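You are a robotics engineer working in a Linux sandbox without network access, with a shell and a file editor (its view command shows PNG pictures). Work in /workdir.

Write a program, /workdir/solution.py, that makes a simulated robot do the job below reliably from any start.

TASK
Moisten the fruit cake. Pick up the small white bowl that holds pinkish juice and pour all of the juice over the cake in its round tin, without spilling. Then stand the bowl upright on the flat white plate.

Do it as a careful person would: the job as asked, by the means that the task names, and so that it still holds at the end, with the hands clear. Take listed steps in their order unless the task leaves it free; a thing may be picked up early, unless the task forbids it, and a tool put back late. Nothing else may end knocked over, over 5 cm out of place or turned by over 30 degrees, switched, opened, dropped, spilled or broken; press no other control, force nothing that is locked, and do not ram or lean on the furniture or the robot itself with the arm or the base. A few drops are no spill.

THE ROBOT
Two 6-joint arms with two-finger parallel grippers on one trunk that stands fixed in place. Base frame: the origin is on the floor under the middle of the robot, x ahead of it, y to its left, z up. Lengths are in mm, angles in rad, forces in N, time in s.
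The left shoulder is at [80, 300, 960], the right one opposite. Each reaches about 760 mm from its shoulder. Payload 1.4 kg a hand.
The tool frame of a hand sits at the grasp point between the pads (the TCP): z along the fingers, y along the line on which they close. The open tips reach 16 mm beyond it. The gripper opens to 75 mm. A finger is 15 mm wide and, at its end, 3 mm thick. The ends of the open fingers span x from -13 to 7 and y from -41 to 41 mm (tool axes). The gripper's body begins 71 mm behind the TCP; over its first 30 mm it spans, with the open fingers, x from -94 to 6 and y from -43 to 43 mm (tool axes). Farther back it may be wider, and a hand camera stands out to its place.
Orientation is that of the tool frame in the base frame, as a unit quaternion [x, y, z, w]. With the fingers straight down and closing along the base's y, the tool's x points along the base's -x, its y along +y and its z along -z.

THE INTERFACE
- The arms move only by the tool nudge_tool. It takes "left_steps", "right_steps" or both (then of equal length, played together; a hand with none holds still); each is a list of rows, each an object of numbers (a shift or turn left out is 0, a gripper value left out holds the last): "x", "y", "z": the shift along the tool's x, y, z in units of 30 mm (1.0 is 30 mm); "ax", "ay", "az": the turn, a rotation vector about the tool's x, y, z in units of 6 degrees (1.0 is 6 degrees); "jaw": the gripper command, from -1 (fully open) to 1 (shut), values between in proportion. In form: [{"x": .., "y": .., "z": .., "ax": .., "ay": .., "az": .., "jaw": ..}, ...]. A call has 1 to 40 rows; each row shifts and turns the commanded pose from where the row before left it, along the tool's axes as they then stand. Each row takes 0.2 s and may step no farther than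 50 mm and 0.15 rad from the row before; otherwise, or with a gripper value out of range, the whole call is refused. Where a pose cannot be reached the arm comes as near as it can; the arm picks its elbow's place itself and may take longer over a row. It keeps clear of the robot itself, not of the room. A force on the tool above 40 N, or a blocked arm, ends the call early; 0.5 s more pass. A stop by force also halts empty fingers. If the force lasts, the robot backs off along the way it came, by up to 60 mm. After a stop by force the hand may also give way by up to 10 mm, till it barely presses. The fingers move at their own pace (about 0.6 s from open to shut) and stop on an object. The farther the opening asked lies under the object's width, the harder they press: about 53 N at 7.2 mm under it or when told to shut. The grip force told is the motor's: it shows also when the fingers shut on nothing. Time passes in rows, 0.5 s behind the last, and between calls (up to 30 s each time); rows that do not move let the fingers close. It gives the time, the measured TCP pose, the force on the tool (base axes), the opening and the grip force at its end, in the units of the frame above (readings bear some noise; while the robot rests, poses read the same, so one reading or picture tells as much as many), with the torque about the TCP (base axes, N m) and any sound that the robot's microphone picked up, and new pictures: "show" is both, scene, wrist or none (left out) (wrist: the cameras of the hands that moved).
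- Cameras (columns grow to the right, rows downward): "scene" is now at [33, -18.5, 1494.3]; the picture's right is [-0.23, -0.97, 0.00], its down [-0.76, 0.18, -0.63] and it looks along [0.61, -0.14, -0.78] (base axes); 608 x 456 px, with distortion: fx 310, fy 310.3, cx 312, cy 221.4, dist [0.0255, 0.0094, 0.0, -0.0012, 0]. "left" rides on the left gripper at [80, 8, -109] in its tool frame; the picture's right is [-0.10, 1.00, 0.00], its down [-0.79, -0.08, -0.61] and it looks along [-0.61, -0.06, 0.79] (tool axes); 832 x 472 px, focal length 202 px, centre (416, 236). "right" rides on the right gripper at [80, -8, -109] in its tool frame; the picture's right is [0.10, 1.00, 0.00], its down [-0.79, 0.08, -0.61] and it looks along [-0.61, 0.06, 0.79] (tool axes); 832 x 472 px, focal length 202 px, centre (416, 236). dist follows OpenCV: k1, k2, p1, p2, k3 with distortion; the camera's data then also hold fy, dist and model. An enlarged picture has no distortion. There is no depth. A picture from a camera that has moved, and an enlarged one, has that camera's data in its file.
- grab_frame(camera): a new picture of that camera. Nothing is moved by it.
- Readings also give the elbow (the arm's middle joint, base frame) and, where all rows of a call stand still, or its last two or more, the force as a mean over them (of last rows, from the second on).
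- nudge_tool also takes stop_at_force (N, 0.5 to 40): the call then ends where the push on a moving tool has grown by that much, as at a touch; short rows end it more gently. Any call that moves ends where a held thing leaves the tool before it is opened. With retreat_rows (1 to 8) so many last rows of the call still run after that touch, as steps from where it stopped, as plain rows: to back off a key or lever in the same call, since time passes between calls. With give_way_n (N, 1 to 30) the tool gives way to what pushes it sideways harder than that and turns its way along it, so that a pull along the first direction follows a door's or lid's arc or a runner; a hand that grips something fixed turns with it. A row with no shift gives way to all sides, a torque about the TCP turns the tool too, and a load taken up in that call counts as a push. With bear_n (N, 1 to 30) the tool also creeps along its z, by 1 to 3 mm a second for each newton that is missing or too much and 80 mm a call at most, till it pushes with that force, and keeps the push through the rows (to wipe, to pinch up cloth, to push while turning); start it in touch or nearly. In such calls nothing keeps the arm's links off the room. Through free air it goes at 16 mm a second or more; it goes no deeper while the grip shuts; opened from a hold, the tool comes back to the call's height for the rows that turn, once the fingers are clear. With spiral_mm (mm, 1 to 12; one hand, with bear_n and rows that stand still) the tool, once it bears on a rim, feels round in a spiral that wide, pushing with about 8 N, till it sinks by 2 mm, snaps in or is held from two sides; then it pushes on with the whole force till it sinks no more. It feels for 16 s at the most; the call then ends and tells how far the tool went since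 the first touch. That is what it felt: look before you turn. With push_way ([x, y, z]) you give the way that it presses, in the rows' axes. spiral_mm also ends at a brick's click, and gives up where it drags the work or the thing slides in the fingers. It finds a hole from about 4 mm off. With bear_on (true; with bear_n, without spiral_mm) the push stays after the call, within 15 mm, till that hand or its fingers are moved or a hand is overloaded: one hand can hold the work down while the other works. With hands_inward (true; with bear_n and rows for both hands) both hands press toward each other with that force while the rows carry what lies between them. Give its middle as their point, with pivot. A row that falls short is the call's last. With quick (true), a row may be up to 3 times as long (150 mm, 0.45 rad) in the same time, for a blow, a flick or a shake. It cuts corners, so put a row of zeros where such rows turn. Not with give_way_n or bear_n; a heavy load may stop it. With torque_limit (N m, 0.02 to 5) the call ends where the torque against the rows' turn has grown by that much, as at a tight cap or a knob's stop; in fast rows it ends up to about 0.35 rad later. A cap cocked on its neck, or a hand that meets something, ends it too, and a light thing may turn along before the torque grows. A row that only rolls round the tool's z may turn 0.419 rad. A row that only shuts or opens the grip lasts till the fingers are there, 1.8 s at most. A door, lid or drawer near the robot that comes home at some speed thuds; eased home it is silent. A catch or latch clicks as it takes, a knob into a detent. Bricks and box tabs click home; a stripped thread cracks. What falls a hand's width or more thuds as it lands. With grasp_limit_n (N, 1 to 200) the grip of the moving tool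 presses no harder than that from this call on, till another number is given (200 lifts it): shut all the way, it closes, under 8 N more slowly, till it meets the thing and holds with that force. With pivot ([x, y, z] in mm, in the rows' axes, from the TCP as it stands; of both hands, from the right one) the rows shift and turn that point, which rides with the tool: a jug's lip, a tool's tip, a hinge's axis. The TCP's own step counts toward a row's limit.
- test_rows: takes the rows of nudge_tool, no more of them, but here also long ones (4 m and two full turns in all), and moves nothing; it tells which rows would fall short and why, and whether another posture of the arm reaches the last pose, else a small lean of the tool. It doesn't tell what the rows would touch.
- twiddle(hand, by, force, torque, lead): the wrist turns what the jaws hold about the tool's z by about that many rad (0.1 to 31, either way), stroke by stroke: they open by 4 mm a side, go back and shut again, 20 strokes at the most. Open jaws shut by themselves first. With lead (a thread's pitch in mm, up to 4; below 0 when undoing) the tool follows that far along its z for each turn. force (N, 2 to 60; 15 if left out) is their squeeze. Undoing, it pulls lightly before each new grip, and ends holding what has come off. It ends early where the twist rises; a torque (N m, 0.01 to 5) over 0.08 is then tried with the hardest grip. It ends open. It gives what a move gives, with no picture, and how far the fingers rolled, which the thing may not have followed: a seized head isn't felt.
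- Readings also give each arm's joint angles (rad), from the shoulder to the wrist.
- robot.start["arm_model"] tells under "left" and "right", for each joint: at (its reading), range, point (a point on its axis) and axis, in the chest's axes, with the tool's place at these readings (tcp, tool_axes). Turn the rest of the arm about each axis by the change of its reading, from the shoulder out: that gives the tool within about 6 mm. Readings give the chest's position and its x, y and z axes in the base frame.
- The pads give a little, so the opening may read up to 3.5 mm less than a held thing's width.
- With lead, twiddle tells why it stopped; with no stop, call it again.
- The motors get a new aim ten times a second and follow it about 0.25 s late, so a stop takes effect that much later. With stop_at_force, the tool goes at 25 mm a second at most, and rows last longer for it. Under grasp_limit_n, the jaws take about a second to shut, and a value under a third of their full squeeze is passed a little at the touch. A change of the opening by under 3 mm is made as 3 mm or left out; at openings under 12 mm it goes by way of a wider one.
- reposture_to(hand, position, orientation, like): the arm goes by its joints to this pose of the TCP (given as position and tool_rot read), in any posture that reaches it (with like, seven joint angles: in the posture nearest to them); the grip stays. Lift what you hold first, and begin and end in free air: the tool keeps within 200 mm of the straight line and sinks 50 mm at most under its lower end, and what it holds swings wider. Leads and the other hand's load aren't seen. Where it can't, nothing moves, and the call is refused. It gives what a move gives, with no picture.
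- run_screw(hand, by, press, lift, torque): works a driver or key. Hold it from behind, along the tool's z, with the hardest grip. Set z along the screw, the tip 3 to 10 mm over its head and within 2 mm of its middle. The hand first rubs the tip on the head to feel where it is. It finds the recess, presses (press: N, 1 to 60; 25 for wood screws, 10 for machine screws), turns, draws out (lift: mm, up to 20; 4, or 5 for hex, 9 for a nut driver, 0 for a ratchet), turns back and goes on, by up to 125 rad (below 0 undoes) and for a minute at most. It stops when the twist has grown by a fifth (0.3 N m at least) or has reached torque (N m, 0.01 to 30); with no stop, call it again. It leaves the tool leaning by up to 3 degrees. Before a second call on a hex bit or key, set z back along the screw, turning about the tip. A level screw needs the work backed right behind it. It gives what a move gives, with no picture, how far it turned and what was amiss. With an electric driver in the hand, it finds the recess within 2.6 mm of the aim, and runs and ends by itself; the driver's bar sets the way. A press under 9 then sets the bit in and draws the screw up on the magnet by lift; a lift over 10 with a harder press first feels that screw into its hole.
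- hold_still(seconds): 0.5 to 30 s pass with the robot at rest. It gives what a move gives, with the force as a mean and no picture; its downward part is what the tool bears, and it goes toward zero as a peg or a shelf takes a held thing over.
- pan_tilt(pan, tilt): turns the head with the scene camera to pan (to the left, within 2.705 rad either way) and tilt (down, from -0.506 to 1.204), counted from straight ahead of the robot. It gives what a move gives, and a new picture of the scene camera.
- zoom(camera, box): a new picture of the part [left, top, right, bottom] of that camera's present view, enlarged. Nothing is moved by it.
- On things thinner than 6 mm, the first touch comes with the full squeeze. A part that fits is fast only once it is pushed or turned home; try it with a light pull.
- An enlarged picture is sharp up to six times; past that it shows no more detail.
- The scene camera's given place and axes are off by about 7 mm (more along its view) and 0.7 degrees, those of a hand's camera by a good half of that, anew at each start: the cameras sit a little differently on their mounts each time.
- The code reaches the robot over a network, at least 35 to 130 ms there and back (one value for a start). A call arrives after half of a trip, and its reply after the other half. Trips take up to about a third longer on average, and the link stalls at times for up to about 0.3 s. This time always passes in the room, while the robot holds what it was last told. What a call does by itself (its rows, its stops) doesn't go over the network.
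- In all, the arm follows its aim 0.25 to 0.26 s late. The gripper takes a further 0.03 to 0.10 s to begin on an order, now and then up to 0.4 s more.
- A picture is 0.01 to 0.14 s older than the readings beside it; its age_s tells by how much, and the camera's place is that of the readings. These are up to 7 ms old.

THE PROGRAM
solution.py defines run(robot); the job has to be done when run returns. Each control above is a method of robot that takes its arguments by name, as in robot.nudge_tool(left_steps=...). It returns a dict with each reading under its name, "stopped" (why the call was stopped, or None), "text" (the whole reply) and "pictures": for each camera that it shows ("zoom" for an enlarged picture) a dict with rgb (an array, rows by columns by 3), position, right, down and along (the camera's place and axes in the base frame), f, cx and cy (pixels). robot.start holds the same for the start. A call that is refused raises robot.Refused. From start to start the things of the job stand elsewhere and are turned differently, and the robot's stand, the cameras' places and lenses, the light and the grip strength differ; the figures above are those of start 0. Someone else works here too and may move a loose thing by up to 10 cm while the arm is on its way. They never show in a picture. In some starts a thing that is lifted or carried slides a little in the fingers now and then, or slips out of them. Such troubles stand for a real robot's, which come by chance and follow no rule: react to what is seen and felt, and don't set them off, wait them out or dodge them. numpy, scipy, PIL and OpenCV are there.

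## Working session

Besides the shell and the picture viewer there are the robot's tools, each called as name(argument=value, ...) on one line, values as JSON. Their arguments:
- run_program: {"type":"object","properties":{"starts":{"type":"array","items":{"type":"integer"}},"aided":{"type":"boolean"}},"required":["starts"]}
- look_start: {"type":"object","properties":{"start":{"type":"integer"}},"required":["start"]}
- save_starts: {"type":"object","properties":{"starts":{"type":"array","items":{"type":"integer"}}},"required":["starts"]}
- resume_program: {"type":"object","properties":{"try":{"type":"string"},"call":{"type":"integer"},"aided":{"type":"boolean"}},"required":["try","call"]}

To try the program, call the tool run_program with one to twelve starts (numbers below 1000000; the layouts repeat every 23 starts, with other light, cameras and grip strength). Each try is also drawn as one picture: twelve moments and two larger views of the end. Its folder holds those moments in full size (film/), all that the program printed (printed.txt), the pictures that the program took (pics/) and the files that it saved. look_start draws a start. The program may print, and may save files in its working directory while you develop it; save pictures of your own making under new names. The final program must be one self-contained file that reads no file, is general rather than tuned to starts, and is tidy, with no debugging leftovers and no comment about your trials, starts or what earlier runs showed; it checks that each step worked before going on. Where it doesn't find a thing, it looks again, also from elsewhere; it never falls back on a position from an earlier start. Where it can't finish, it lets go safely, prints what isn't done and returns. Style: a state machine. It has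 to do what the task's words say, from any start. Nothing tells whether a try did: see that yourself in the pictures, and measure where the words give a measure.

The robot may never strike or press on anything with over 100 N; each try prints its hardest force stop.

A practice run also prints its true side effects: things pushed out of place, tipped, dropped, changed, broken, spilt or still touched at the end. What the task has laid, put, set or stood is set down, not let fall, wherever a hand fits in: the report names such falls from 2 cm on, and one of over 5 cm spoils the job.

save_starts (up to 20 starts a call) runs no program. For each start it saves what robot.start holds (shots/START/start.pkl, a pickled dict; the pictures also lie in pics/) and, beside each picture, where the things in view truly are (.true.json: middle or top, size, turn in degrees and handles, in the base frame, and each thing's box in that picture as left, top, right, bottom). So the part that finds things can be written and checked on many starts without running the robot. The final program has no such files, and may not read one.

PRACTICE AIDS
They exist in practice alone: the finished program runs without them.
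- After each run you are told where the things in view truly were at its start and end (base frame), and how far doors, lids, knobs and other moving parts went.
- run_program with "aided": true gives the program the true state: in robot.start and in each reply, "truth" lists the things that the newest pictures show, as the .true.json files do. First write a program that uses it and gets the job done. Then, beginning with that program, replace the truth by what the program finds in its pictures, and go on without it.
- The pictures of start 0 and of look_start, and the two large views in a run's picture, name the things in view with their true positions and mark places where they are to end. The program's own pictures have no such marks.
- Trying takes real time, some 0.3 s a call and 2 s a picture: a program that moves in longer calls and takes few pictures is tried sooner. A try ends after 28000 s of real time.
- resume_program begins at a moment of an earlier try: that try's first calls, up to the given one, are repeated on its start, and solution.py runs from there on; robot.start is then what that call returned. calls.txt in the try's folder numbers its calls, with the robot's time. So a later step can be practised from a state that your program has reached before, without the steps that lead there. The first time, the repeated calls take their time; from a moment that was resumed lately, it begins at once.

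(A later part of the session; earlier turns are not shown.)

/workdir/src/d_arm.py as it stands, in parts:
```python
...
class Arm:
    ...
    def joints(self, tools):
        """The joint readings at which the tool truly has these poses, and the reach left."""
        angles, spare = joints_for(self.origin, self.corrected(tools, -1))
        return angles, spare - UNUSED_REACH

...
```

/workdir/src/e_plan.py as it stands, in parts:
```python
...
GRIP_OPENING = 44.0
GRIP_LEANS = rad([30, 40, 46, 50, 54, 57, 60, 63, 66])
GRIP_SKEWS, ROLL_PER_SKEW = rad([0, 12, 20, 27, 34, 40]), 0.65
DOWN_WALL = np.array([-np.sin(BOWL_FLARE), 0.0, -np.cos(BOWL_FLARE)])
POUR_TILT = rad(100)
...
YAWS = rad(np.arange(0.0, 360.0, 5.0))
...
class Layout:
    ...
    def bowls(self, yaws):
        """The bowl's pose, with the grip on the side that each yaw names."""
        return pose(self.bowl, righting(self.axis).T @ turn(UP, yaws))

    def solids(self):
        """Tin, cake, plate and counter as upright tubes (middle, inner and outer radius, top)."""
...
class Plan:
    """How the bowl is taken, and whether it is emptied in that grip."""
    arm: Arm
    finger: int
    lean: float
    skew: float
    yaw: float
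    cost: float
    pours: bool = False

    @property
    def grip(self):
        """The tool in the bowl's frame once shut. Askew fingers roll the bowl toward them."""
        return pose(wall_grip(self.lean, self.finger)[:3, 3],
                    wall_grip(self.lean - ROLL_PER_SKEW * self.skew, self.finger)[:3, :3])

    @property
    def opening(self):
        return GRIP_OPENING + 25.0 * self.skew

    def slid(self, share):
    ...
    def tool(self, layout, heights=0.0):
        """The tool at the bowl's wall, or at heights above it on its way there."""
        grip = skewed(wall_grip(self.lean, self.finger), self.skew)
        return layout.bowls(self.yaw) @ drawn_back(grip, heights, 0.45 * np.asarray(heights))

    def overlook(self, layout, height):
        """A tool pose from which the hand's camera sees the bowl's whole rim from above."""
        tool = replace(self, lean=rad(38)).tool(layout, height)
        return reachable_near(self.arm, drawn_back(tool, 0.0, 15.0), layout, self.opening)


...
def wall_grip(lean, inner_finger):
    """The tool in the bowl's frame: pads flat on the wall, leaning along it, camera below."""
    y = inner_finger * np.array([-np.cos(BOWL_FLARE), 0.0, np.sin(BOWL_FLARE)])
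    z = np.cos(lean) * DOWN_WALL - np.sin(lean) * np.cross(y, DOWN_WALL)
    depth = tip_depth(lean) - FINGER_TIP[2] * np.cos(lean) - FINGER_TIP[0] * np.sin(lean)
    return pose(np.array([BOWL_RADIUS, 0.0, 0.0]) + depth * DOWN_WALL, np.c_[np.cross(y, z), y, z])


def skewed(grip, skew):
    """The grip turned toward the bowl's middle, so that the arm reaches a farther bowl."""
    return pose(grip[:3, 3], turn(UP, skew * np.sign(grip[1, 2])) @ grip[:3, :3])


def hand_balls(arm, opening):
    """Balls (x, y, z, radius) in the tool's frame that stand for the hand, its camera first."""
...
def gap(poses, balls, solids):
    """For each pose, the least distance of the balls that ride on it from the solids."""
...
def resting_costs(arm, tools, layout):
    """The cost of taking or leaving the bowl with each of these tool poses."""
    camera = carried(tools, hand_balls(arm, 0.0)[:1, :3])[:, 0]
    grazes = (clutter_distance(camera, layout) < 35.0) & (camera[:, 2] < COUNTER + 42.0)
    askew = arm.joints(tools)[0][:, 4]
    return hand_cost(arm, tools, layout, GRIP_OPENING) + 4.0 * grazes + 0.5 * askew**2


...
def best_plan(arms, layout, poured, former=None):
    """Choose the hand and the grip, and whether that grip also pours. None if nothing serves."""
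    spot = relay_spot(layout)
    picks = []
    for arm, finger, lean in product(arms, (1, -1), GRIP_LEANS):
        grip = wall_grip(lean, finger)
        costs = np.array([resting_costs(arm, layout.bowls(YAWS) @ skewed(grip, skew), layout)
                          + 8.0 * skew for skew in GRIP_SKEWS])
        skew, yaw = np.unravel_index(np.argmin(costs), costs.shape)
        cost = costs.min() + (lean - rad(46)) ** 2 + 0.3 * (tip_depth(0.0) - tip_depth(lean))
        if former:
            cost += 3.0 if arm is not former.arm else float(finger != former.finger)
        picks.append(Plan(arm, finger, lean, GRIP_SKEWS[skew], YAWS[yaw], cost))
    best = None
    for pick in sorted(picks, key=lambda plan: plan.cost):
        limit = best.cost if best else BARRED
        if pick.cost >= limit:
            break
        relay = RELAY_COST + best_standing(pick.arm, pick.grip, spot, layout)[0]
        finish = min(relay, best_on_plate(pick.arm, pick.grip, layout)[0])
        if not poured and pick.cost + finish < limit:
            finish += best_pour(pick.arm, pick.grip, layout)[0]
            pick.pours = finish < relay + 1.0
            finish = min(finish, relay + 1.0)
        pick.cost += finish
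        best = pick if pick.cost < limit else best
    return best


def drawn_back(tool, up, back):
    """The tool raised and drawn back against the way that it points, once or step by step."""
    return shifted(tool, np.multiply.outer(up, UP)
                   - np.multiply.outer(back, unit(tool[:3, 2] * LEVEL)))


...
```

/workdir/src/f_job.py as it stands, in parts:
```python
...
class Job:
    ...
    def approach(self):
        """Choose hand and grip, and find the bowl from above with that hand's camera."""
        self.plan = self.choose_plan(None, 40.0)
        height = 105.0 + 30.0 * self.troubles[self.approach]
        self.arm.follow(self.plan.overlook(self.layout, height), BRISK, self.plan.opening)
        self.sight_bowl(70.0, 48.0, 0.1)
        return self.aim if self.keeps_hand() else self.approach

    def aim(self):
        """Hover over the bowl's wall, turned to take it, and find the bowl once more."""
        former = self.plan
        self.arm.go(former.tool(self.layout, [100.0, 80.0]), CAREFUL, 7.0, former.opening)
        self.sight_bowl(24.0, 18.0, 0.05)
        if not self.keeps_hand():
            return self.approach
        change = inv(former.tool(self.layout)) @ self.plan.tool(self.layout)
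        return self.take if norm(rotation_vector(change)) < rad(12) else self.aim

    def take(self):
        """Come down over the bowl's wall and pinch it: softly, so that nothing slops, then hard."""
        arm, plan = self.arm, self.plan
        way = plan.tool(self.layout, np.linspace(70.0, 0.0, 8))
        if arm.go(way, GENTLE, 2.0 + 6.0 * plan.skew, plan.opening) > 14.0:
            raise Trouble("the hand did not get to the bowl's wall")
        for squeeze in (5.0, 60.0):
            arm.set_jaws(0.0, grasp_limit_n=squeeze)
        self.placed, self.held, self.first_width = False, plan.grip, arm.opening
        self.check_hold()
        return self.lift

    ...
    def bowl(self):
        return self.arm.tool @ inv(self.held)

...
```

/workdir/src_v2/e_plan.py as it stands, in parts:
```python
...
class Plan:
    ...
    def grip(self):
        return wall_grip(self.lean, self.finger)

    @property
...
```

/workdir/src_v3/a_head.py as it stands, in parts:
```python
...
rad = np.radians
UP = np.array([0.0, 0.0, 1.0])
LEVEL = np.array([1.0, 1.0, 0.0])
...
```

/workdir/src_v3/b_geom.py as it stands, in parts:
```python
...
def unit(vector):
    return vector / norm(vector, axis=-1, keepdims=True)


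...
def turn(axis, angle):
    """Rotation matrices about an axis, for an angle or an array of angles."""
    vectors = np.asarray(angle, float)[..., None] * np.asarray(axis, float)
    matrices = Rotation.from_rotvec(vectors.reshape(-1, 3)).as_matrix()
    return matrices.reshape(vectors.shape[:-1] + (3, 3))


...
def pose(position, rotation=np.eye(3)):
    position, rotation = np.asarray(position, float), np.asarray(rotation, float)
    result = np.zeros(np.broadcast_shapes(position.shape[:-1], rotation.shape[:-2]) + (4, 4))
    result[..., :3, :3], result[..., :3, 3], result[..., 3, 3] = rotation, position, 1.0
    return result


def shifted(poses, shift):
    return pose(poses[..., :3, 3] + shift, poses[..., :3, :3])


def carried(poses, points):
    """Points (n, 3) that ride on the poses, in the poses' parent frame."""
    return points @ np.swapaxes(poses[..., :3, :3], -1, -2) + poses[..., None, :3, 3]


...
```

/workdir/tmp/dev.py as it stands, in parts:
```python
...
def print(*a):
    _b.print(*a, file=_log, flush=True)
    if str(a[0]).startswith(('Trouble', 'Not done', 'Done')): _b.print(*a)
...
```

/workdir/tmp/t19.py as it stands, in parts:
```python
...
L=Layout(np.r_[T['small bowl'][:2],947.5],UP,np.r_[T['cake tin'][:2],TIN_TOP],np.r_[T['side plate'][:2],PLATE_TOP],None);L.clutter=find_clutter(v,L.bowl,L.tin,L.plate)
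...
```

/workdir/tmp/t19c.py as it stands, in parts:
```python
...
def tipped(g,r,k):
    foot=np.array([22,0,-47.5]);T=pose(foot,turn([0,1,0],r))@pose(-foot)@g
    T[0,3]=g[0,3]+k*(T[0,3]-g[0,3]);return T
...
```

```bash
cd /workdir && cat tmp/t19.py tmp/t19b.py tmp/t19c.py; cat tmp/dev.py; cat tmp/t8.py; cat tmp/slides.py; cat tmp/common.py; cat tmp/lg.sh; ls runs
```

```text
exec(open('tmp/common.py').read())
r=FakeRobot(0);arms=[Arm(r,'left',1.),Arm(r,'right',-1.)]
i=14;T=truth(i);v=V(start(i)['pictures']['scene'])
L=Layout(np.r_[T['small bowl'][:2],947.5],UP,np.r_[T['cake tin'][:2],TIN_TOP],np.r_[T['side plate'][:2],PLATE_TOP],None);L.clutter=find_clutter(v,L.bowl,L.tin,L.plate)
arms[0].twist=rad([1.7,-7.3,0]);arms[0].offset=np.array([-20,-6,13.5]);arms[1].twist=rad([2.3,1.5,0]);arms[1].offset=np.array([-3.7,-4,-11.9])
Y=rad(np.arange(0,360,2.))
for a in arms:
  for f in (1,-1):
    for lean in (57,60,63,66):
        o=f"{a.name} f{f} lean {lean}: "
        for sk in (20,27,34,40,46):
            t=L.bowls(Y)@skewed(wall_grip(rad(lean),f),rad(sk)); j,sp=a.joints(t); b=hand_balls(a,44); S=L.solids()
            g=gap(t,b,S[:-1]);gc=gap(t,b,S[-1:]); ok=(g>8)&(abs(j[:,5])<1.9)
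            k=np.argmax(np.where(ok,sp,-999)); o+=f"| sk{sk} sp {sp[k]:.0f} y{np.degrees(Y[k]):.0f} g{g[k]:.0f} "
        print(o,f'counter {gc[k]:.1f}')
exec(open('tmp/t19.py').read().split("Y=rad")[0])
Y=rad(np.arange(90,270,2.))
def grip(lean,f,flare,depth):
    D=np.array([-np.sin(flare),0,-np.cos(flare)])
    y=f*np.array([-np.cos(flare),0,np.sin(flare)]);z=np.cos(lean)*D-np.sin(lean)*np.cross(y,D)
    d=depth-FINGER_TIP[2]*np.cos(lean)-FINGER_TIP[0]*np.sin(lean)
    return pose(np.array([52,0,0.])+d*DOWN_WALL,np.c_[np.cross(y,z),y,z])
for a,f in ((arms[0],1),(arms[0],-1),(arms[1],-1),(arms[1],1)):
  for depth in (17,12):
    print(a.name,f,'depth',depth)
    for r in (0,8,16,24):
        o=f'  roll {r}: '
        for sk in (0,12,20,27,34):
            best=(-99,0,0)
            for lean in np.arange(54,78,1.):
                t=L.bowls(Y)@skewed(grip(rad(lean),f,rad(24+r),depth),rad(sk)); j,sp=a.joints(t); b=hand_balls(a,44); S=L.solids()
                ok=(gap(t,b,S[:-1])>10)&(abs(j[:,5])<1.95)&(gap(t,b,S[-1:])>4)
                s=np.where(ok,sp,-999);k=np.argmax(s)
                if s[k]>best[0]: best=(s[k],lean,np.degrees(Y[k]))
            o+=f"| sk{sk} sp {best[0]:.0f} l{best[1]:.0f} y{best[2]:.0f} "
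        print(o)
exec(open('tmp/t19.py').read().split("Y=rad")[0])
Y=rad(np.arange(90,270,2.))
def grip(lean,f,depth):
    D=DOWN_WALL;flare=BOWL_FLARE
    y=f*np.array([-np.cos(flare),0,np.sin(flare)]);z=np.cos(lean)*D-np.sin(lean)*np.cross(y,D)
    d=depth-FINGER_TIP[2]*np.cos(lean)-FINGER_TIP[0]*np.sin(lean)
    return pose(np.array([52,0,0.])+d*DOWN_WALL,np.c_[np.cross(y,z),y,z])
def tipped(g,r,k):
    foot=np.array([22,0,-47.5]);T=pose(foot,turn([0,1,0],r))@pose(-foot)@g
    T[0,3]=g[0,3]+k*(T[0,3]-g[0,3]);return T
for a,f in ((arms[0],1),(arms[1],-1)):
 for k in (0.3,):
  for depth in (24,17,12):
    print(a.name,f,'depth',depth)
    for r in (0,8,16,24):
        o=f'  roll {r}: '
        for sk in (0,12,20):
            best=(-99,0,0,0,0)
            for lean in np.arange(46,78,1.):
                g=skewed(tipped(grip(rad(lean),f,depth),rad(r),k),rad(sk))
                t=L.bowls(Y)@g; j,sp=a.joints(t); b=hand_balls(a,44); S=L.solids()
                ok=(gap(t,b,S[:-1])>10)&(abs(j[:,5])<1.95)&(gap(t,b,S[-1:])>4)
                s=np.where(ok,sp,-999);kk=np.argmax(s)
                if s[kk]>best[0]: best=(s[kk],lean,np.degrees(Y[kk]),t[kk,2,3]-900,np.argmin(carried(t[kk],b[:,:3])[:,2]-b[:,3]))
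            o+=f"| sk{sk} sp {best[0]:.0f} l{best[1]:.0f} y{best[2]:.0f} h{best[3]:.0f} ball {best[4]} "
        print(o)


# ======================================================= development logging only
import time as _time, functools as _ft, pickle as _pk
import builtins as _b
_log = open('log.txt', 'w')
def print(*a):
    _b.print(*a, file=_log, flush=True)
    if str(a[0]).startswith(('Trouble', 'Not done', 'Done')): _b.print(*a)
np.set_printoptions(precision=1, suppress=True, linewidth=220)
_S = {'n': 0, 'pics': 0, 'job': None, 'true': {}, 'views': []}
def _deg(T): return np.degrees(rotation_vector(T))
class _Proxy:
    def __init__(s, r): s._r = r; s.start = r.start; s.Refused = r.Refused; s._truth(r.start)
    def _truth(s, r):
        for t in r.get('truth', []) or []:
            p = np.array(t.get('centre', t.get('top')), float); old = _S['true'].get(t['name'])
            if t['name'] == 'small bowl':
                j = _S['job']; o = ''
                if j and j.held is not None: o = f"| est {carried(j.bowl, np.array([[0,0,-23.]]))[0]} tilt {np.degrees(tilt_of(j.bowl[:3,2])):.0f}"
                if old is None or norm(old - p) > .5 or o: print('        TRUE bowl', p, 'tilt', t.get('tilt'), o)
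            elif old is None:
                if t['name'] in ('cake tin', 'side plate'): print('        TRUE', t['name'], p)
            elif norm(old - p) > 2 and t['name'] in ('cake tin', 'side plate'): print('        TRUE MOVED', t['name'], old, '->', p)
            _S['true'][t['name']] = p
    def __getattr__(s, name):
        def call(**kw):
            r = getattr(s._r, name)(**kw); _S['n'] += 1; _S['last'] = r; _S['pics'] += len(r.get('pictures') or {})
            if 'time' in r:
                _S.setdefault('raw', []).append(dict(n=_S['n'], **{k: v for k, v in r.items() if k not in ('pictures', 'text')})); _pk.dump(_S['raw'], open('raw.pkl', 'wb'))
            if name != 'nudge_tool': print(f"    #{_S['n']} {name} {kw if name != 'reposture_to' else (np.array(kw['position']), np.array(r[kw['hand'] + '_position']), r['stopped'])} t={r.get('time')}")
            if name != 'nudge_tool': s._truth(r)
            return r
        return call
_send = Arm.send
def _logsend(self, commands, opening=None, **o):
    c0 = joints_for(self.origin, commands[-2] if len(commands) > 1 else self.command)[0]
    try: return _send(self, commands, opening, **o)
    finally:
        r = _S['last']; q = joints_for(self.origin, commands[-1])[0]; m, spare = joints_for(self.origin, self.reading)
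        print(f"    #{_S['n']} {self.name[0]} {len(commands):2d}r t={r['time']} at {self.tool[:3,3]} cmderr {(self.reading - commands[-1])[:3,3]} dq {np.degrees(m - q)} bias {np.degrees(self.bias)} spare {spare:.0f} w {self.opening} F {norm(r[self.name+'_ft_force']):.0f}", r['stopped'] or '', r.get('sound', ''))
        self.robot._truth(r)
        extra = [k for k in r if k not in self.robot.start and 'stop' not in k and 'joints allow' not in k and 'mean force' not in k]
        if extra: print('       extra', {k: r[k] for k in extra})
Arm.send = _logsend
def _wrap(name, fmt):
    f = globals()[name]
    def g(*a, **k):
        t = _time.process_time(); r = f(*a, **k)
        print(f"      {name}: {fmt(r, *a)} ({_time.process_time() - t:.1f}s)"); return r
    globals()[name] = g
def _keep(kind, view, **d):
    _S['views'].append(dict(kind=kind, n=_S['n'], camera=view.camera, correction=view.correction, pos=carried(inv(view.correction), view.position[None])[0], along=view.axes[2] @ view.correction[:3,:3], f=view.focal[0], k=_S['pics'], **d))
    _pk.dump(_S['views'], open('views.pkl', 'wb')); return ''
_wrap('seek_ring', lambda r, v, m, rim, *a: f"R{rim.radius:.0f} {r.middle} off {r.middle - m} tilt {np.degrees(r.normal[:2])} sup {r.support:.2f}" + _keep('ring', v, middle=r.middle, normal=r.normal, radius=rim.radius, guess=m, args=a, clear=np.packbits(v.clear > .5)))
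_wrap('mount_error', lambda r, v, T, o: f"{r}" + _keep('mount', v, tool=T, opening=o, found=r))
_wrap('find_plate', lambda r, *a: r)
_wrap('juice_share', lambda r, v, ring: f"{r:.3f} wall {white_wall(v, ring):.2f}")
def _still(r, v, m, n, rim, least):
    g = fit_ring(v, m, rim, (5.0, 0.015), max(4.0, 5.0 * v.scale(m)), n)
    return f"{r} R{rim.radius:.0f} off {g.middle - m} flat {v.at_height(g.middle, m[2]) - m} sup {g.support:.2f}" + _keep('still', v, middle=g.middle, normal=g.normal, radius=rim.radius, guess=m, clear=np.packbits(v.clear > .5))
_wrap('still_there', _still)
_wrap('seek_tilted_rings', lambda rs, v, *a: [f"{r.middle} n {np.degrees(r.normal[:2])} sup {r.support:.2f}" for r in rs])
_wrap('best_plan', lambda p, *a: p and f"{p.arm.name} finger {p.finger} lean {np.degrees(p.lean):.0f} skew {np.degrees(p.skew):.0f} yaw {np.degrees(p.yaw):.0f} pours {p.pours} cost {p.cost:.2f}")
_wrap('best_showing', lambda b, *a: None if b is None else f"{b[:3,3]} tilt {np.degrees(tilt_of(b[:3,2])):.0f}")
_learn = Arm.learn_from
def _loglearn(self, ring, height):
    r = _learn(self, ring, height); print('      twist', np.degrees(self.twist), self.offset, 'middle', r, '' if r is not None else 'REJECTED'); return r
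Arm.learn_from = _loglearn
def _state(name):
    f = getattr(Job, name)
    @_ft.wraps(f)
    def g(self):
        print('==', name); return f(self)
    setattr(Job, name, g)
for _n in 'survey approach aim take lift carry_to_cake seek_tin pour inspect carry_to_plate carry_to_counter set_down let_go recover give_up'.split(): _state(_n)
def run(robot):
    j = _S['job'] = Job(_Proxy(robot)); j.run()
exec(open('tmp/common.py').read())
r=FakeRobot(0);arms=[Arm(r,'left',1.),Arm(r,'right',-1.)]
def lowest(a,A,B,L,op=44):
    q=np.linspace(a.joints(A)[0],a.joints(B)[0],40);T=tool_for(a.origin,q)
    return gap(T,hand_balls(a,op),L.solids()).min()
for i in range(23):
    T=truth(i);v=V(start(i)['pictures']['scene'])
    L=Layout(np.r_[T['small bowl'][:2],947.5],UP,np.r_[T['cake tin'][:2],TIN_TOP],np.r_[T['side plate'][:2],PLATE_TOP],None);L.clutter=find_clutter(v,L.bowl,L.tin,L.plate)
    t0=time.time();p=best_plan(arms,L,False)
    if p is None: print(i,'NONE');continue
    a=p.arm
    park=tool_for(a.origin,PARKED*[a.side,1,1,1,1,1])
    G=p.tool(L);look=p.overlook(L,105.);cam=carried(look,np.array([[80.,0,-109]]))[0]-L.bowl
    o=f"{i} {a.name} f{np.sign(p.grip[1,2]):.0f} lean {abs(np.degrees(np.arcsin(p.grip[1,2]))):.0f} skew {np.degrees(p.skew):.0f} pours {p.pours} cost {p.cost:.1f} | cam {norm(cam[:2]):.0f},{cam[2]:.0f} c {hand_cost(a,look,L,44):.1f} gap {lowest(a,park,look,L):.0f} desc spare {a.joints(p.tool(L,[100,60,30.,0]))[1]}"
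    top=climb(a,p.grip,G@inv(p.grip),L)
    o+=f" climb {hand_cost(a,top@p.grip,L).max():.1f}"
    c,pp=best_pour(a,p.grip,L);cur=top[-1]
    if p.pours:
        b=pour_bowls(*pp,0.);o+=f" >cake {hand_cost(a,sweep(a,cur,b)@p.grip,L).max():.1f} pour {c:.1f}";cur=b
        s=best_showing(a,p.grip,b,L,v.position);o+=f" show {None if s is None else round(np.degrees(tilt_of(s[:3,2])))}";cur=b if s is None else s
    c,rest=best_on_plate(a,p.grip,L)
    if c<BARRED and p.pours:
        w=climb(a,p.grip,rest,L);ov=reachable_near(a,drawn_back(w[-1]@p.grip,0,70),L,3)@inv(p.grip)
        o+=f" >plate {hand_cost(a,sweep(a,cur,ov)@p.grip,L).max():.1f} back {apart(ov[:3,3],w[-1][:3,3]):.0f} rest {c:.1f}"
    else: o+=f" relay {relay_spot(L)}"
    print(o,f"{time.time()-t0:.1f}s")
import sys,re,glob,numpy as np
for pat in sys.argv[1:]:
  for d in sorted(glob.glob(f'/workdir/runs/{pat}*')):
    try: L=open(d+'/log.txt').read().splitlines()
    except: continue
    st=None;ws=[];errs=[];plans=[];tr=0;last=None;plate=None;tilts=[]
    for l in L:
        if l.startswith('=='): st=l[3:]
        m=re.search(r' w ([\d.]+) F',l)
        if m and st in('lift','carry_to_cake','pour','inspect','carry_to_plate','set_down'):
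            w=float(m.group(1))
            if not ws or abs(ws[-1]-w)>.15: ws.append(w)
        m=re.search(r'TRUE bowl \[(.*?)\] tilt (\S+)(?: \| est \[(.*?)\] tilt (\S+))?',l)
        if m:
            last=np.array(m.group(1).split(),float)
            if m.group(3) and st=='set_down': errs.append((np.round(last-np.array(m.group(3).split(),float)),m.group(2)))
        m=re.search(r'TRUE side plate \[(.*?)\]',l)
        if m: plate=np.array(m.group(1).split(),float)
        if 'best_plan' in l: plan=re.sub(r'.*best_plan: ','',l)[:44]
        if l=='== take': plans.append(plan)
        if l.startswith('Trouble'): tr+=1
    n=int(d.split('start')[1])
    print(d.split('/')[-1],'L',n%23,'|',' > '.join(plans),'| w',ws,'| err',errs[-6] if len(errs)>6 else None,'off',None if plate is None else np.round((last-plate)[:2]),'troubles',tr)
import json,time,pickle,sys,glob,os
exec(''.join(open(n).read() for n in sorted(glob.glob('/workdir/src/[a-f]_*.py'))))
np.set_printoptions(precision=1,suppress=True,linewidth=200)
def load(path):
    p=json.load(open(path.replace('.png','.json')));p['rgb']=cv2.imread(path)[...,::-1].copy();return p
def V(p,c=np.eye(4)): return View(load(p) if isinstance(p,str) else p,'x',c)
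def truth(i): return {t['name']:np.array(t.get('centre',t.get('top'))) for t in json.load(open(f'/workdir/shots/{i}/pics/000_scene.true.json'))['things']}
def start(i): return pickle.load(open(f'/workdir/shots/{i}/start.pkl','rb'))
def tool_of(p,side=-1):
    A=np.array([p[k] for k in('right','down','along')]).T
    s=-side
    c=np.array([[0.10*s,1.00,0.0],[-0.79,0.08*s,-0.61],[-0.61,0.06*s,0.79]]).T
    u,_,vt=np.linalg.svd(c);c=u@vt
    R=A@c.T
    return pose(np.array(p['position'])-R@[80,8*side,-109],R)
def draw(v,pts,box=None,k=3,gamma=.7,col=((0,255,0),(255,0,0),(0,255,255),(255,0,255))):
    x0,y0,x1,y1=box or (0,0,*map(int,v.size))
    im=cv2.resize((255*(np.clip(v.rgb,0,255)/255)**gamma)[y0:y1,x0:x1].astype(np.uint8),None,fx=k,fy=k,interpolation=cv2.INTER_CUBIC)
    for P,c in zip(pts,col):
        for p in np.clip(P,-1e4,1e4): cv2.circle(im,(int(round((p[0]-x0+.5)*k-.5)),int(round((p[1]-y0+.5)*k-.5))),1,c,-1)
    return im
def save(ims,cols,name='/workdir/tmp/o.png'):
    h=max(i.shape[0] for i in ims);w=max(i.shape[1] for i in ims);o=np.zeros((h*((len(ims)+cols-1)//cols),w*cols,3),np.uint8)
    for k,i in enumerate(ims): o[h*(k//cols):h*(k//cols)+i.shape[0],w*(k%cols):w*(k%cols)+i.shape[1]]=i
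    cv2.imwrite(name,o[...,::-1])
class FakeRobot:
    def __init__(s,i): s.start=start(i)
def views(run):
    """records of views.pkl with .view attached (matched to pics in order)"""
    d=f'/workdir/runs/{run}'
    vs=pickle.load(open(d+'/views.pkl','rb'))
    pics=[p for p in sorted(glob.glob(d+'/pics/*.png')) if not os.path.basename(p).startswith('000')]
    js=[json.load(open(p.replace('.png','.json'))) for p in pics]
    for v in vs:
        if 'pos' in v:
            k=int(np.argmin([norm(np.array(j['position'])-v['pos'])+abs(j['f']-v['f'])+norm(np.array(j['along'])-v['along'])*100+(1e-6*abs(i-v['k'])) for i,j in enumerate(js)]))
            v['pic']=pics[k]
    return vs,pics
#!/bin/sh
# lg.sh run [from] [to] : compact log
f=/workdir/runs/$1/log.txt; [ -f $f ] || f=/workdir/runs/$1/printed.txt
python3 - "$f" "${2:-0}" "${3:-9999}" <<'P'
import sys,re
n=0;out=[]
for l in open(sys.argv[1]):
    m=re.match(r'\s+#(\d+)',l)
    if m: n=int(m.group(1))
    if not int(sys.argv[2])<=n<=int(sys.argv[3]): continue
    l=re.sub(r' dq \[.*?\] bias \[.*?\]','',l.rstrip()); l=re.sub(r' cmderr \[.*?\]','',l); l=re.sub(r' \(\d+\.\ds\)','',l)
    l=re.sub(r'\s+',' ',l).replace('[ ','[').replace('. ',' ').replace('.]',']').replace('TRUE bowl','T')
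    if l.startswith(' T [') and out: out[-1]+=' ||'+l
    else: out.append(l)
print('\n'.join(out))
P
003_start0
004_start0
005_start0
006_start0
007_start0
007_start1
008_start0
009_start0
009_start1
009_start2
009_start3
009_start4
009_start5
010_start10
010_start11
010_start12
010_start13
010_start14
010_start15
010_start16
010_start17
010_start6
010_start7
010_start8
010_start9
011_start17
012_start14
012_start18
013_start12
013_start14
013_start17
013_start19
013_start20
013_start21
013_start22
013_start9
014_start12
014_start19
014_start20
014_start4
015_start14
015_start15
015_start2
015_start37
016_start14
016_start18
016_start37
017_start14
017_start20
017_start37
018_start37
019_start37
019_start43
019_start60
019_start83
020_start106
020_start23
020_start24
020_start32
020_start35
020_start38
020_start43
020_start60
021_start200
021_start201
021_start202
021_start203
021_start205
021_start206
021_start207
021_start209
021_start210
021_start211
021_start212
021_start213
022_start129
022_start152
022_start175
022_start201
022_start207
022_start60
```

```bash
cd /workdir && cp -r src src_v4 && python3 - <<'P'
import re
p='src/e_plan.py';s=open(p).read()
s=s.replace("GRIP_SKEWS, ROLL_PER_SKEW = rad([0, 12, 20, 27, 34, 40]), 0.65\n","GRIP_TIPS, TIPPING_POINT = rad([0, 7, 12, 16, 20, 23]), np.array([22.0, 0.0, -22.0])\n")
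s=s.replace("    skew: float\n","    tip: float\n")
s=s.replace('''        """The tool in the bowl's frame once shut. Askew fingers roll the bowl toward them."""
        return pose(wall_grip(self.lean, self.finger)[:3, 3],
                    wall_grip(self.lean - ROLL_PER_SKEW * self.skew, self.finger)[:3, :3])

    @property
    def opening(self):
        return GRIP_OPENING + 25.0 * self.skew
''','''        return wall_grip(self.lean, self.finger)
''')
s=s.replace('''        grip = skewed(wall_grip(self.lean, self.finger), self.skew)
        return layout.bowls(self.yaw) @ drawn_back(grip, heights, 0.45 * np.asarray(heights))
''','''        grip = tipped(self.grip, self.tip)
        return layout.bowls(self.yaw) @ drawn_back(grip, heights, 0.45 * np.asarray(heights))
''')
s=s.replace("layout, self.opening)","layout, GRIP_OPENING)")
s=s.replace('''def skewed(grip, skew):
    """The grip turned toward the bowl's middle, so that the arm reaches a farther bowl."""
    return pose(grip[:3, 3], turn(UP, skew * np.sign(grip[1, 2])) @ grip[:3, :3])
''','''def tipped(grip, tip):
    """A flatter grip, which reaches a farther bowl and tips it on its foot as it shuts."""
    return pose(TIPPING_POINT, turn([0, 1, 0], tip)) @ shifted(grip, -TIPPING_POINT)
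''')
s=s.replace('''        costs = np.array([resting_costs(arm, layout.bowls(YAWS) @ skewed(grip, skew), layout)
                          + 8.0 * skew for skew in GRIP_SKEWS])
        skew, yaw = np''','''        costs = np.array([resting_costs(arm, layout.bowls(YAWS) @ tipped(grip, tip), layout)
                          + 12.0 * tip for tip in GRIP_TIPS])
        tip, yaw = np''')
s=s.replace("GRIP_SKEWS[skew]","GRIP_TIPS[tip]")
open(p,'w').write(s)
p='src/f_job.py';s=open(p).read()
s=s.replace("BRISK, self.plan.opening)","BRISK, GRIP_OPENING)").replace("7.0, former.opening)","7.0, GRIP_OPENING)").replace("2.0 + 6.0 * plan.skew, plan.opening)","2.0 + 6.0 * plan.tip, GRIP_OPENING)")
open(p,'w').write(s)
P
sed -i 's/skew {np.degrees(p.skew)/tip {np.degrees(p.tip)/' tmp/dev.py tmp/t8.py; grep -n "skew\b\|\.opening" src/e_plan.py src/f_job.py
cat > tmp/t20.py <<'P'
exec(open('tmp/t19.py').read().split("Y=rad")[0])
print(L.bowl,L.plate,L.tin)
for errs in (1,0):
  if not errs:
    for a in arms: a.twist=np.zeros(3);a.offset=np.zeros(3)
  for AA in ([arms[0]],[arms[1]]):
   for further in (-10,0,5,10,15):
    LL=replace(L,bowl=L.bowl+further*unit(L.bowl*LEVEL))
    p=best_plan(AA,LL,False)
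    if p is None: print(errs,AA[0].name,further,'none');continue
    a=p.arm;t=p.tool(LL);b=hand_balls(a,44);S=LL.solids()
    print(errs,a.name,further,f"f{p.finger} lean {np.degrees(p.lean):.0f} tip {np.degrees(p.tip):.0f} yaw {np.degrees(p.yaw):.0f} pours {p.pours} cost {p.cost:.1f} spare",a.joints(p.tool(LL,[100,60,30.,0]))[1],f"gap {gap(t,b,S[:-1]):.0f} counter {gap(t,b,S[-1:]):.1f} ball {np.argmin(carried(t,b[:,:3])[:,2]-b[:,3])}",np.degrees(a.joints(t)[0]))
P
python3 tmp/t20.py; python3 tmp/t8.py
```

```text
src/e_plan.py:143:    askew = arm.joints(tools)[0][:, 4]
src/e_plan.py:144:    return hand_cost(arm, tools, layout, GRIP_OPENING) + 4.0 * grazes + 0.5 * askew**2
src/f_job.py:88:        self.placed, self.held, self.first_width = False, plan.grip, arm.opening
src/f_job.py:205:        self.arm.set_jaws(max(self.arm.opening, GRIP_OPENING))
src/f_job.py:206:        if self.arm.opening < GRIP_OPENING - 10.0:
src/f_job.py:257:        return LEAST_WIDTH < self.arm.opening < MOST_WIDTH
src/f_job.py:262:        share = (self.first_width - self.arm.opening) / max(self.first_width - BEAD_WIDTH, 1.0)
[747.   37.  947.5] [508. 228. 920.] [ 587. -247.  975.]
1 left -10 f1 lean 57 tip 20 yaw 215 pours False cost 14.2 spare [13.6 11.3  7.1  0.8] gap 22 counter 5.8 ball 5 [-24.6  70.7  30.2  19.4  -6.4  49.9]
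1 left 0 none
1 left 5 none
1 left 10 none
1 left 15 none
1 right -10 f-1 lean 57 tip 16 yaw 160 pours True cost 7.7 spare [11.2 10.5  7.4  2.2] gap 23 counter 8.7 ball 11 [ 28.4  69.   32.4  13.6  16.2 -55.3]
1 right 0 f-1 lean 57 tip 20 yaw 165 pours True cost 9.3 spare [10.3  9.5  6.3  1. ] gap 28 counter 5.8 ball 11 [ 26.9  70.8  30.6  12.8  20.8 -61. ]
1 right 5 none
1 right 10 none
1 right 15 none
0 left -10 f1 lean 57 tip 7 yaw 215 pours False cost 8.2 spare [21.8 21.8 19.3 14.5] gap 23 counter 13.5 ball 1 [-24.3  61.2  45.   12.1 -10.8  41.4]
0 left 0 f1 lean 54 tip 12 yaw 215 pours False cost 9.9 spare [16.6 15.8 12.6  7.3] gap 30 counter 11.8 ball 5 [-25.3  65.   38.4  15.1  -5.8  45.1]
0 left 5 f-1 lean 50 tip 16 yaw 120 pours False cost 10.7 spare [17.2 17.8 15.8 11.5] gap 71 counter 8.8 ball 11 [-19.7  62.8  42.5  16.   18.5 -58.5]
0 left 10 f-1 lean 50 tip 16 yaw 120 pours False cost 11.3 spare [13.1 13.6 11.4  7.1] gap 74 counter 8.8 ball 11 [-19.5  65.   38.1  18.1  18.3 -58.4]
0 left 15 f-1 lean 50 tip 20 yaw 120 pours False cost 12.0 spare [20.9 20.2 17.2 12. ] gap 75 counter 5.8 ball 11 [-18.8  63.9  42.8  12.1  16.4 -60.4]
0 right -10 f-1 lean 57 tip 16 yaw 160 pours True cost 7.1 spare [16.  14.8 11.3  5.7] gap 23 counter 8.7 ball 11 [ 27.9  67.7  36.7  11.6  17.6 -53.4]
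0 right 0 f-1 lean 57 tip 20 yaw 165 pours True cost 8.7 spare [15.4 13.9 10.3  4.6] gap 28 counter 5.8 ball 11 [ 26.4  69.3  35.3  10.3  22.3 -59.1]
0 right 5 f-1 lean 57 tip 20 yaw 165 pours True cost 9.5 spare [11.   9.5  5.8  0. ] gap 30 counter 5.8 ball 11 [ 26.2  72.5  29.1  13.5  22.4 -59.1]
0 right 10 none
0 right 15 none
0 right f1 lean 46 tip 0 pours True cost 0.6 | cam 206,127 c 0.0 gap 72 desc spare [147.1 160.2 166.6 169.9] climb 0.0 >cake 0.0 pour 0.1 show 25 >plate 0.0 back 70 rest 0.4 1.0s
1 right f-1 lean 54 tip 0 pours True cost 0.6 | cam 249,127 c 0.3 gap 95 desc spare [28.8 30.8 29.7 26.3] climb 0.5 >cake 0.5 pour 0.1 show 19 >plate 0.0 back 70 rest 0.4 0.3s
2 right f-1 lean 54 tip 0 pours True cost 0.7 | cam 249,127 c 0.1 gap 91 desc spare [23.  25.5 24.8 21.9] climb 0.5 >cake 0.5 pour 0.1 show 17 >plate 0.0 back 70 rest 0.4 0.6s
3 right f-1 lean 46 tip 0 pours True cost 0.7 | cam 206,127 c 0.0 gap 83 desc spare [134.4 147.6 154.3 158.1] climb 0.0 >cake 0.0 pour 0.1 show 19 >plate 0.0 back 70 rest 0.4 1.1s
4 right f-1 lean 54 tip 0 pours True cost 0.6 | cam 206,127 c 0.0 gap 86 desc spare [148.1 157.9 161.9 162.8] climb 0.0 >cake 0.0 pour 0.1 show 20 >plate 0.0 back 70 rest 0.4 1.2s
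5 right f-1 lean 54 tip 0 pours True cost 0.8 | cam 233,127 c 0.2 gap 120 desc spare [48.9 51.9 51.3 48.5] climb 0.3 >cake 0.3 pour 0.3 show 25 >plate 0.1 back 70 rest 0.4 1.2s
6 left f1 lean 54 tip 0 pours True cost 0.7 | cam 206,127 c 0.0 gap 125 desc spare [173.4 185.9 191.7 194.1] climb 0.0 >cake 0.0 pour 0.2 show 15 >plate 0.1 back 70 rest 0.4 0.8s
7 right f1 lean 50 tip 0 pours True cost 0.6 | cam 206,127 c 0.0 gap 69 desc spare [162.7 175.9 182.3 185.4] climb 0.0 >cake 0.0 pour 0.1 show 24 >plate 0.0 back 70 rest 0.4 1.0s
8 right f1 lean 50 tip 0 pours True cost 0.6 | cam 222,127 c 0.0 gap 60 desc spare [41.2 45.1 45.4 43.3] climb 0.8 >cake 0.8 pour 0.1 show 26 >plate 0.0 back 70 rest 0.4 0.8s
9 right f-1 lean 57 tip 0 pours True cost 2.8 | cam 269,127 c 1.7 gap 82 desc spare [14.9 15.5 13.4  9.1] climb 1.8 >cake 0.4 pour 0.1 show 25 >plate 0.0 back 70 rest 0.8 1.3s
10 right f1 lean 50 tip 0 pours True cost 0.6 | cam 206,127 c 0.0 gap 61 desc spare [102.9 110.9 113.8 114. ] climb 0.0 >cake 0.0 pour 0.1 show 26 >plate 0.0 back 70 rest 0.4 1.1s
11 right f1 lean 46 tip 0 pours True cost 0.6 | cam 206,127 c 0.0 gap 65 desc spare [148.  161.1 167.6 171. ] climb 0.0 >cake 0.0 pour 0.1 show 21 >plate 0.0 back 70 rest 0.4 1.0s
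12 right f-1 lean 57 tip 0 pours True cost 1.7 | cam 271,127 c 0.5 gap 86 desc spare [20.6 21.3 19.3 15. ] climb 1.0 >cake 0.3 pour 0.1 show 23 >plate 0.0 back 70 rest 0.5 1.0s
13 right f-1 lean 50 tip 0 pours True cost 0.7 | cam 206,127 c 0.0 gap 118 desc spare [135.2 145.5 149.9 151.3] climb 0.0 >cake 0.0 pour 0.2 show 24 >plate 0.3 back 70 rest 0.4 1.2s
14 right f-1 lean 57 tip 20 pours True cost 8.7 | cam 237,111 c 0.1 gap 77 desc spare [15.4 13.9 10.3  4.6] climb 2.9 >cake 0.5 pour 0.1 show 22 >plate 0.0 back 70 rest 0.5 1.1s
15 left f1 lean 50 tip 0 pours False cost 5.1 | cam 233,127 c 0.3 gap 126 desc spare [30.4 33.6 33.3 30.7] climb 0.7 relay [579.5  43.5 947.5] 1.2s
16 right f-1 lean 50 tip 0 pours True cost 0.6 | cam 206,127 c 0.0 gap 82 desc spare [164.9 178.3 184.8 188.1] climb 0.0 >cake 0.0 pour 0.1 show 19 >plate 0.0 back 70 rest 0.4 1.0s
17 right f-1 lean 46 tip 0 pours True cost 0.6 | cam 206,127 c 0.0 gap 84 desc spare [135.6 147.4 153.  155.6] climb 0.0 >cake 0.0 pour 0.1 show 25 >plate 0.0 back 70 rest 0.4 0.9s
18 right f1 lean 46 tip 0 pours True cost 0.6 | cam 206,127 c 0.0 gap 70 desc spare [130.4 141.7 146.9 149.3] climb 0.0 >cake 0.0 pour 0.1 show 20 >plate 0.0 back 70 rest 0.4 1.0s
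19 right f-1 lean 50 tip 0 pours True cost 0.6 | cam 240,127 c 0.1 gap 89 desc spare [24.4 27.3 26.9 24.2] climb 0.6 >cake 0.6 pour 0.1 show 24 >plate 0.0 back 70 rest 0.4 0.9s
20 left f1 lean 57 tip 0 pours True cost 2.8 | cam 260,127 c 0.8 gap 126 desc spare [10.4 12.4 11.3  8.1] climb 1.8 >cake 0.7 pour 0.4 show 12 >plate 0.1 back 70 rest 0.5 0.3s
21 right f-1 lean 50 tip 0 pours True cost 0.6 | cam 206,127 c 0.0 gap 82 desc spare [ 91.3  99.4 102.5 102.9] climb 0.0 >cake 0.0 pour 0.1 show 20 >plate 0.0 back 70 rest 0.4 0.9s
22 right f-1 lean 46 tip 0 pours True cost 0.6 | cam 223,127 c 0.1 gap 92 desc spare [24.6 28.6 28.9 27.1] climb 0.8 >cake 0.8 pour 0.1 show 25 >plate 0.0 back 70 rest 0.4 0.9s
```

```bash
cd /workdir && cat > tmp/t20.py <<'P'
exec(open('tmp/t19.py').read().split("Y=rad")[0])
GRIP_TIPS=rad([0,7,12,16,20,24,28])
for piv in ([48,0,-10.],[38,0,-18.],[40,0,-30.]):
  TIPPING_POINT=np.array(piv);print(piv)
  for AA in ([arms[0]],[arms[1]]):
   for further in (-10,0,5,10,15,20):
    LL=replace(L,bowl=L.bowl+further*unit(L.bowl*LEVEL))
    p=best_plan(AA,LL,False)
    if p is None: print(AA[0].name,further,'none');break
    a=p.arm;t=p.tool(LL);b=hand_balls(a,44);S=LL.solids()
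    print(a.name,further,f"f{p.finger} lean {np.degrees(p.lean):.0f} tip {np.degrees(p.tip):.0f} yaw {np.degrees(p.yaw):.0f} pours {p.pours} cost {p.cost:.1f} spare",a.joints(p.tool(LL,[100,60,30.,0]))[1],f"gap {gap(t,b,S[:-1]):.0f} counter {gap(t,b,S[-1:]):.1f} ball {np.argmin(carried(t,b[:,:3])[:,2]-b[:,3])}",np.degrees(a.joints(t)[0]))
P
python3 tmp/t20.py
```

```text
[48, 0, -10.0]
left -10 f1 lean 54 tip 28 yaw 200 pours False cost 12.0 spare [26.  25.1 21.9 16.4] gap 40 counter 13.7 ball 5 [-21.5  62.4  46.6  10.2 -18.   63.3]
left 0 f1 lean 54 tip 28 yaw 200 pours False cost 13.1 spare [17.6 16.4 13.   7.5] gap 48 counter 13.7 ball 5 [-21.1  66.6  38.5  14.2 -18.4  63.5]
left 5 f1 lean 54 tip 28 yaw 200 pours False cost 13.8 spare [13.3 12.   8.6  3. ] gap 52 counter 13.7 ball 5 [-20.9  69.2  33.4  16.8 -18.6  63.6]
left 10 f-1 lean 57 tip 28 yaw 120 pours False cost 16.9 spare [10.9  9.7  6.2  0.6] gap 62 counter 6.9 ball 1 [-18.8  71.3  30.   17.6  19.6 -66.1]
left 15 f1 lean 60 tip 28 yaw 205 pours False cost 20.1 spare [12.3 10.   5.8 -0.6] gap 61 counter 13.7 ball 5 [-20.5  73.1  28.   14.8 -19.5  61. ]
left 20 none
right -10 f-1 lean 57 tip 24 yaw 165 pours True cost 6.9 spare [22.4 21.7 18.6 13.3] gap 23 counter 14.5 ball 11 [ 27.6  64.   44.    4.1  19.3 -63.4]
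right 0 f-1 lean 57 tip 28 yaw 165 pours True cost 8.1 spare [22.7 20.9 17.  10.9] gap 28 counter 13.7 ball 11 [ 27.5  66.1  41.9   2.   18.4 -66.1]
right 5 f-1 lean 57 tip 28 yaw 165 pours True cost 8.8 spare [18.4 16.5 12.5  6.4] gap 31 counter 13.7 ball 11 [ 27.3  68.4  37.4   4.2  18.6 -66.2]
right 10 f-1 lean 57 tip 28 yaw 165 pours True cost 9.6 spare [14.  12.   8.   1.9] gap 34 counter 13.7 ball 11 [ 27.1  71.2  31.9   7.   18.8 -66.3]
right 15 f-1 lean 60 tip 28 yaw 165 pours True cost 10.9 spare [11.4  9.3  5.2 -0.9] gap 41 counter 13.7 ball 11 [ 26.1  74.   27.4   7.5  22.5 -66.2]
right 20 f-1 lean 63 tip 28 yaw 160 pours True cost 12.4 spare [13.3 10.5  5.9 -0.8] gap 43 counter 16.0 ball 1 [ 27.   74.3  27.6   4.7  19.6 -63.6]
[38, 0, -18.0]
left -10 f1 lean 50 tip 28 yaw 195 pours False cost 12.8 spare [25.  24.4 21.3 16.1] gap 40 counter 8.1 ball 5 [-21.2  62.4  46.3  12.9 -19.3  66.2]
left 0 f1 lean 50 tip 28 yaw 195 pours False cost 13.9 spare [16.5 15.6 12.4  7.1] gap 48 counter 8.1 ball 5 [-20.8  66.6  38.2  16.9 -19.7  66.3]
left 5 f1 lean 50 tip 28 yaw 195 pours False cost 14.7 spare [12.2 11.2  8.   2.6] gap 53 counter 8.1 ball 5 [-20.6  69.3  32.9  19.5 -19.8  66.4]
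left 10 f-1 lean 54 tip 28 yaw 120 pours False cost 15.8 spare [12.3 10.5  6.6  0.7] gap 58 counter 6.6 ball 1 [-17.8  71.3  30.1  18.5  16.  -66. ]
left 15 f1 lean 57 tip 28 yaw 200 pours False cost 19.7 spare [11.7  9.8  5.9 -0.1] gap 61 counter 8.1 ball 5 [-19.9  72.7  28.8  16.5 -22.2  63.6]
left 20 none
right -10 f-1 lean 57 tip 20 yaw 165 pours True cost 7.1 spare [16.3 16.1 13.4  8.6] gap 22 counter 11.5 ball 11 [ 27.3  65.6  39.7   8.8  20.5 -60.8]
right 0 f-1 lean 57 tip 24 yaw 165 pours True cost 8.4 spare [17.4 16.1 12.6  7. ] gap 28 counter 9.7 ball 11 [ 27.3  67.6  38.    6.5  19.5 -63.5]
right 5 f-1 lean 57 tip 28 yaw 165 pours True cost 9.1 spare [22.3 20.  15.7  9.2] gap 30 counter 8.1 ball 11 [ 27.5  67.6  40.3   2.1  18.4 -66.1]
right 10 f-1 lean 57 tip 28 yaw 165 pours True cost 9.9 spare [18.  15.6 11.2  4.7] gap 33 counter 8.1 ball 11 [ 27.3  70.   35.5   4.5  18.6 -66.2]
right 15 f-1 lean 57 tip 28 yaw 165 pours True cost 10.7 spare [13.7 11.1  6.7  0.2] gap 37 counter 8.1 ball 11 [ 27.1  73.1  29.3   7.6  18.8 -66.3]
right 20 f-1 lean 63 tip 28 yaw 160 pours True cost 12.5 spare [17.1 13.8  8.8  1.8] gap 42 counter 10.4 ball 1 [ 27.2  72.9  31.7   1.9  19.4 -63.6]
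[40, 0, -30.0]
left -10 f1 lean 50 tip 24 yaw 195 pours False cost 12.4 spare [16.9 17.1 14.8 10.3] gap 37 counter 9.6 ball 5 [-21.1  63.8  41.3  19.  -20.4  64. ]
left 0 f1 lean 50 tip 28 yaw 195 pours False cost 13.3 spare [21.1 20.4 17.2 11.9] gap 44 counter 7.7 ball 5 [-21.1  64.3  42.8  14.6 -19.3  66.2]
left 5 f1 lean 50 tip 28 yaw 195 pours False cost 13.9 spare [16.9 16.  12.8  7.4] gap 48 counter 7.7 ball 5 [-20.9  66.5  38.5  16.7 -19.5  66.3]
left 10 f1 lean 50 tip 28 yaw 195 pours False cost 14.7 spare [12.6 11.6  8.3  2.9] gap 52 counter 7.7 ball 5 [-20.7  69.1  33.3  19.3 -19.7  66.4]
left 15 f-1 lean 54 tip 28 yaw 125 pours False cost 15.9 spare [10.5  9.5  6.3  1. ] gap 60 counter 6.1 ball 1 [-18.9  71.   30.5  19.4  21.5 -68.6]
left 20 f1 lean 57 tip 28 yaw 200 pours False cost 19.8 spare [11.8  9.9  5.9 -0.2] gap 62 counter 7.6 ball 5 [-20.1  72.8  28.7  16.5 -22.   63.5]
right -10 f-1 lean 57 tip 20 yaw 165 pours True cost 6.7 spare [19.3 19.2 16.6 11.7] gap 21 counter 11.4 ball 11 [ 27.6  64.1  42.6   7.3  20.2 -60.7]
right 0 f-1 lean 57 tip 24 yaw 165 pours True cost 7.9 spare [21.1 19.9 16.4 10.7] gap 26 counter 9.5 ball 11 [ 27.6  65.7  41.7   4.6  19.2 -63.4]
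right 5 f-1 lean 57 tip 24 yaw 165 pours True cost 8.5 spare [16.9 15.5 11.9  6.2] gap 29 counter 9.5 ball 11 [ 27.4  68.   37.2   6.8  19.4 -63.5]
right 10 f-1 lean 57 tip 28 yaw 165 pours True cost 9.2 spare [22.4 20.  15.6  9.1] gap 32 counter 7.6 ball 11 [ 27.6  67.7  40.2   2.1  18.2 -66.1]
right 15 f-1 lean 57 tip 28 yaw 165 pours True cost 10.0 spare [18.1 15.6 11.2  4.6] gap 35 counter 7.6 ball 11 [ 27.4  70.1  35.4   4.5  18.4 -66.1]
right 20 f-1 lean 57 tip 28 yaw 165 pours True cost 10.8 spare [13.8 11.1  6.7  0.1] gap 38 counter 7.6 ball 11 [ 27.2  73.2  29.2   7.6  18.6 -66.2]
```

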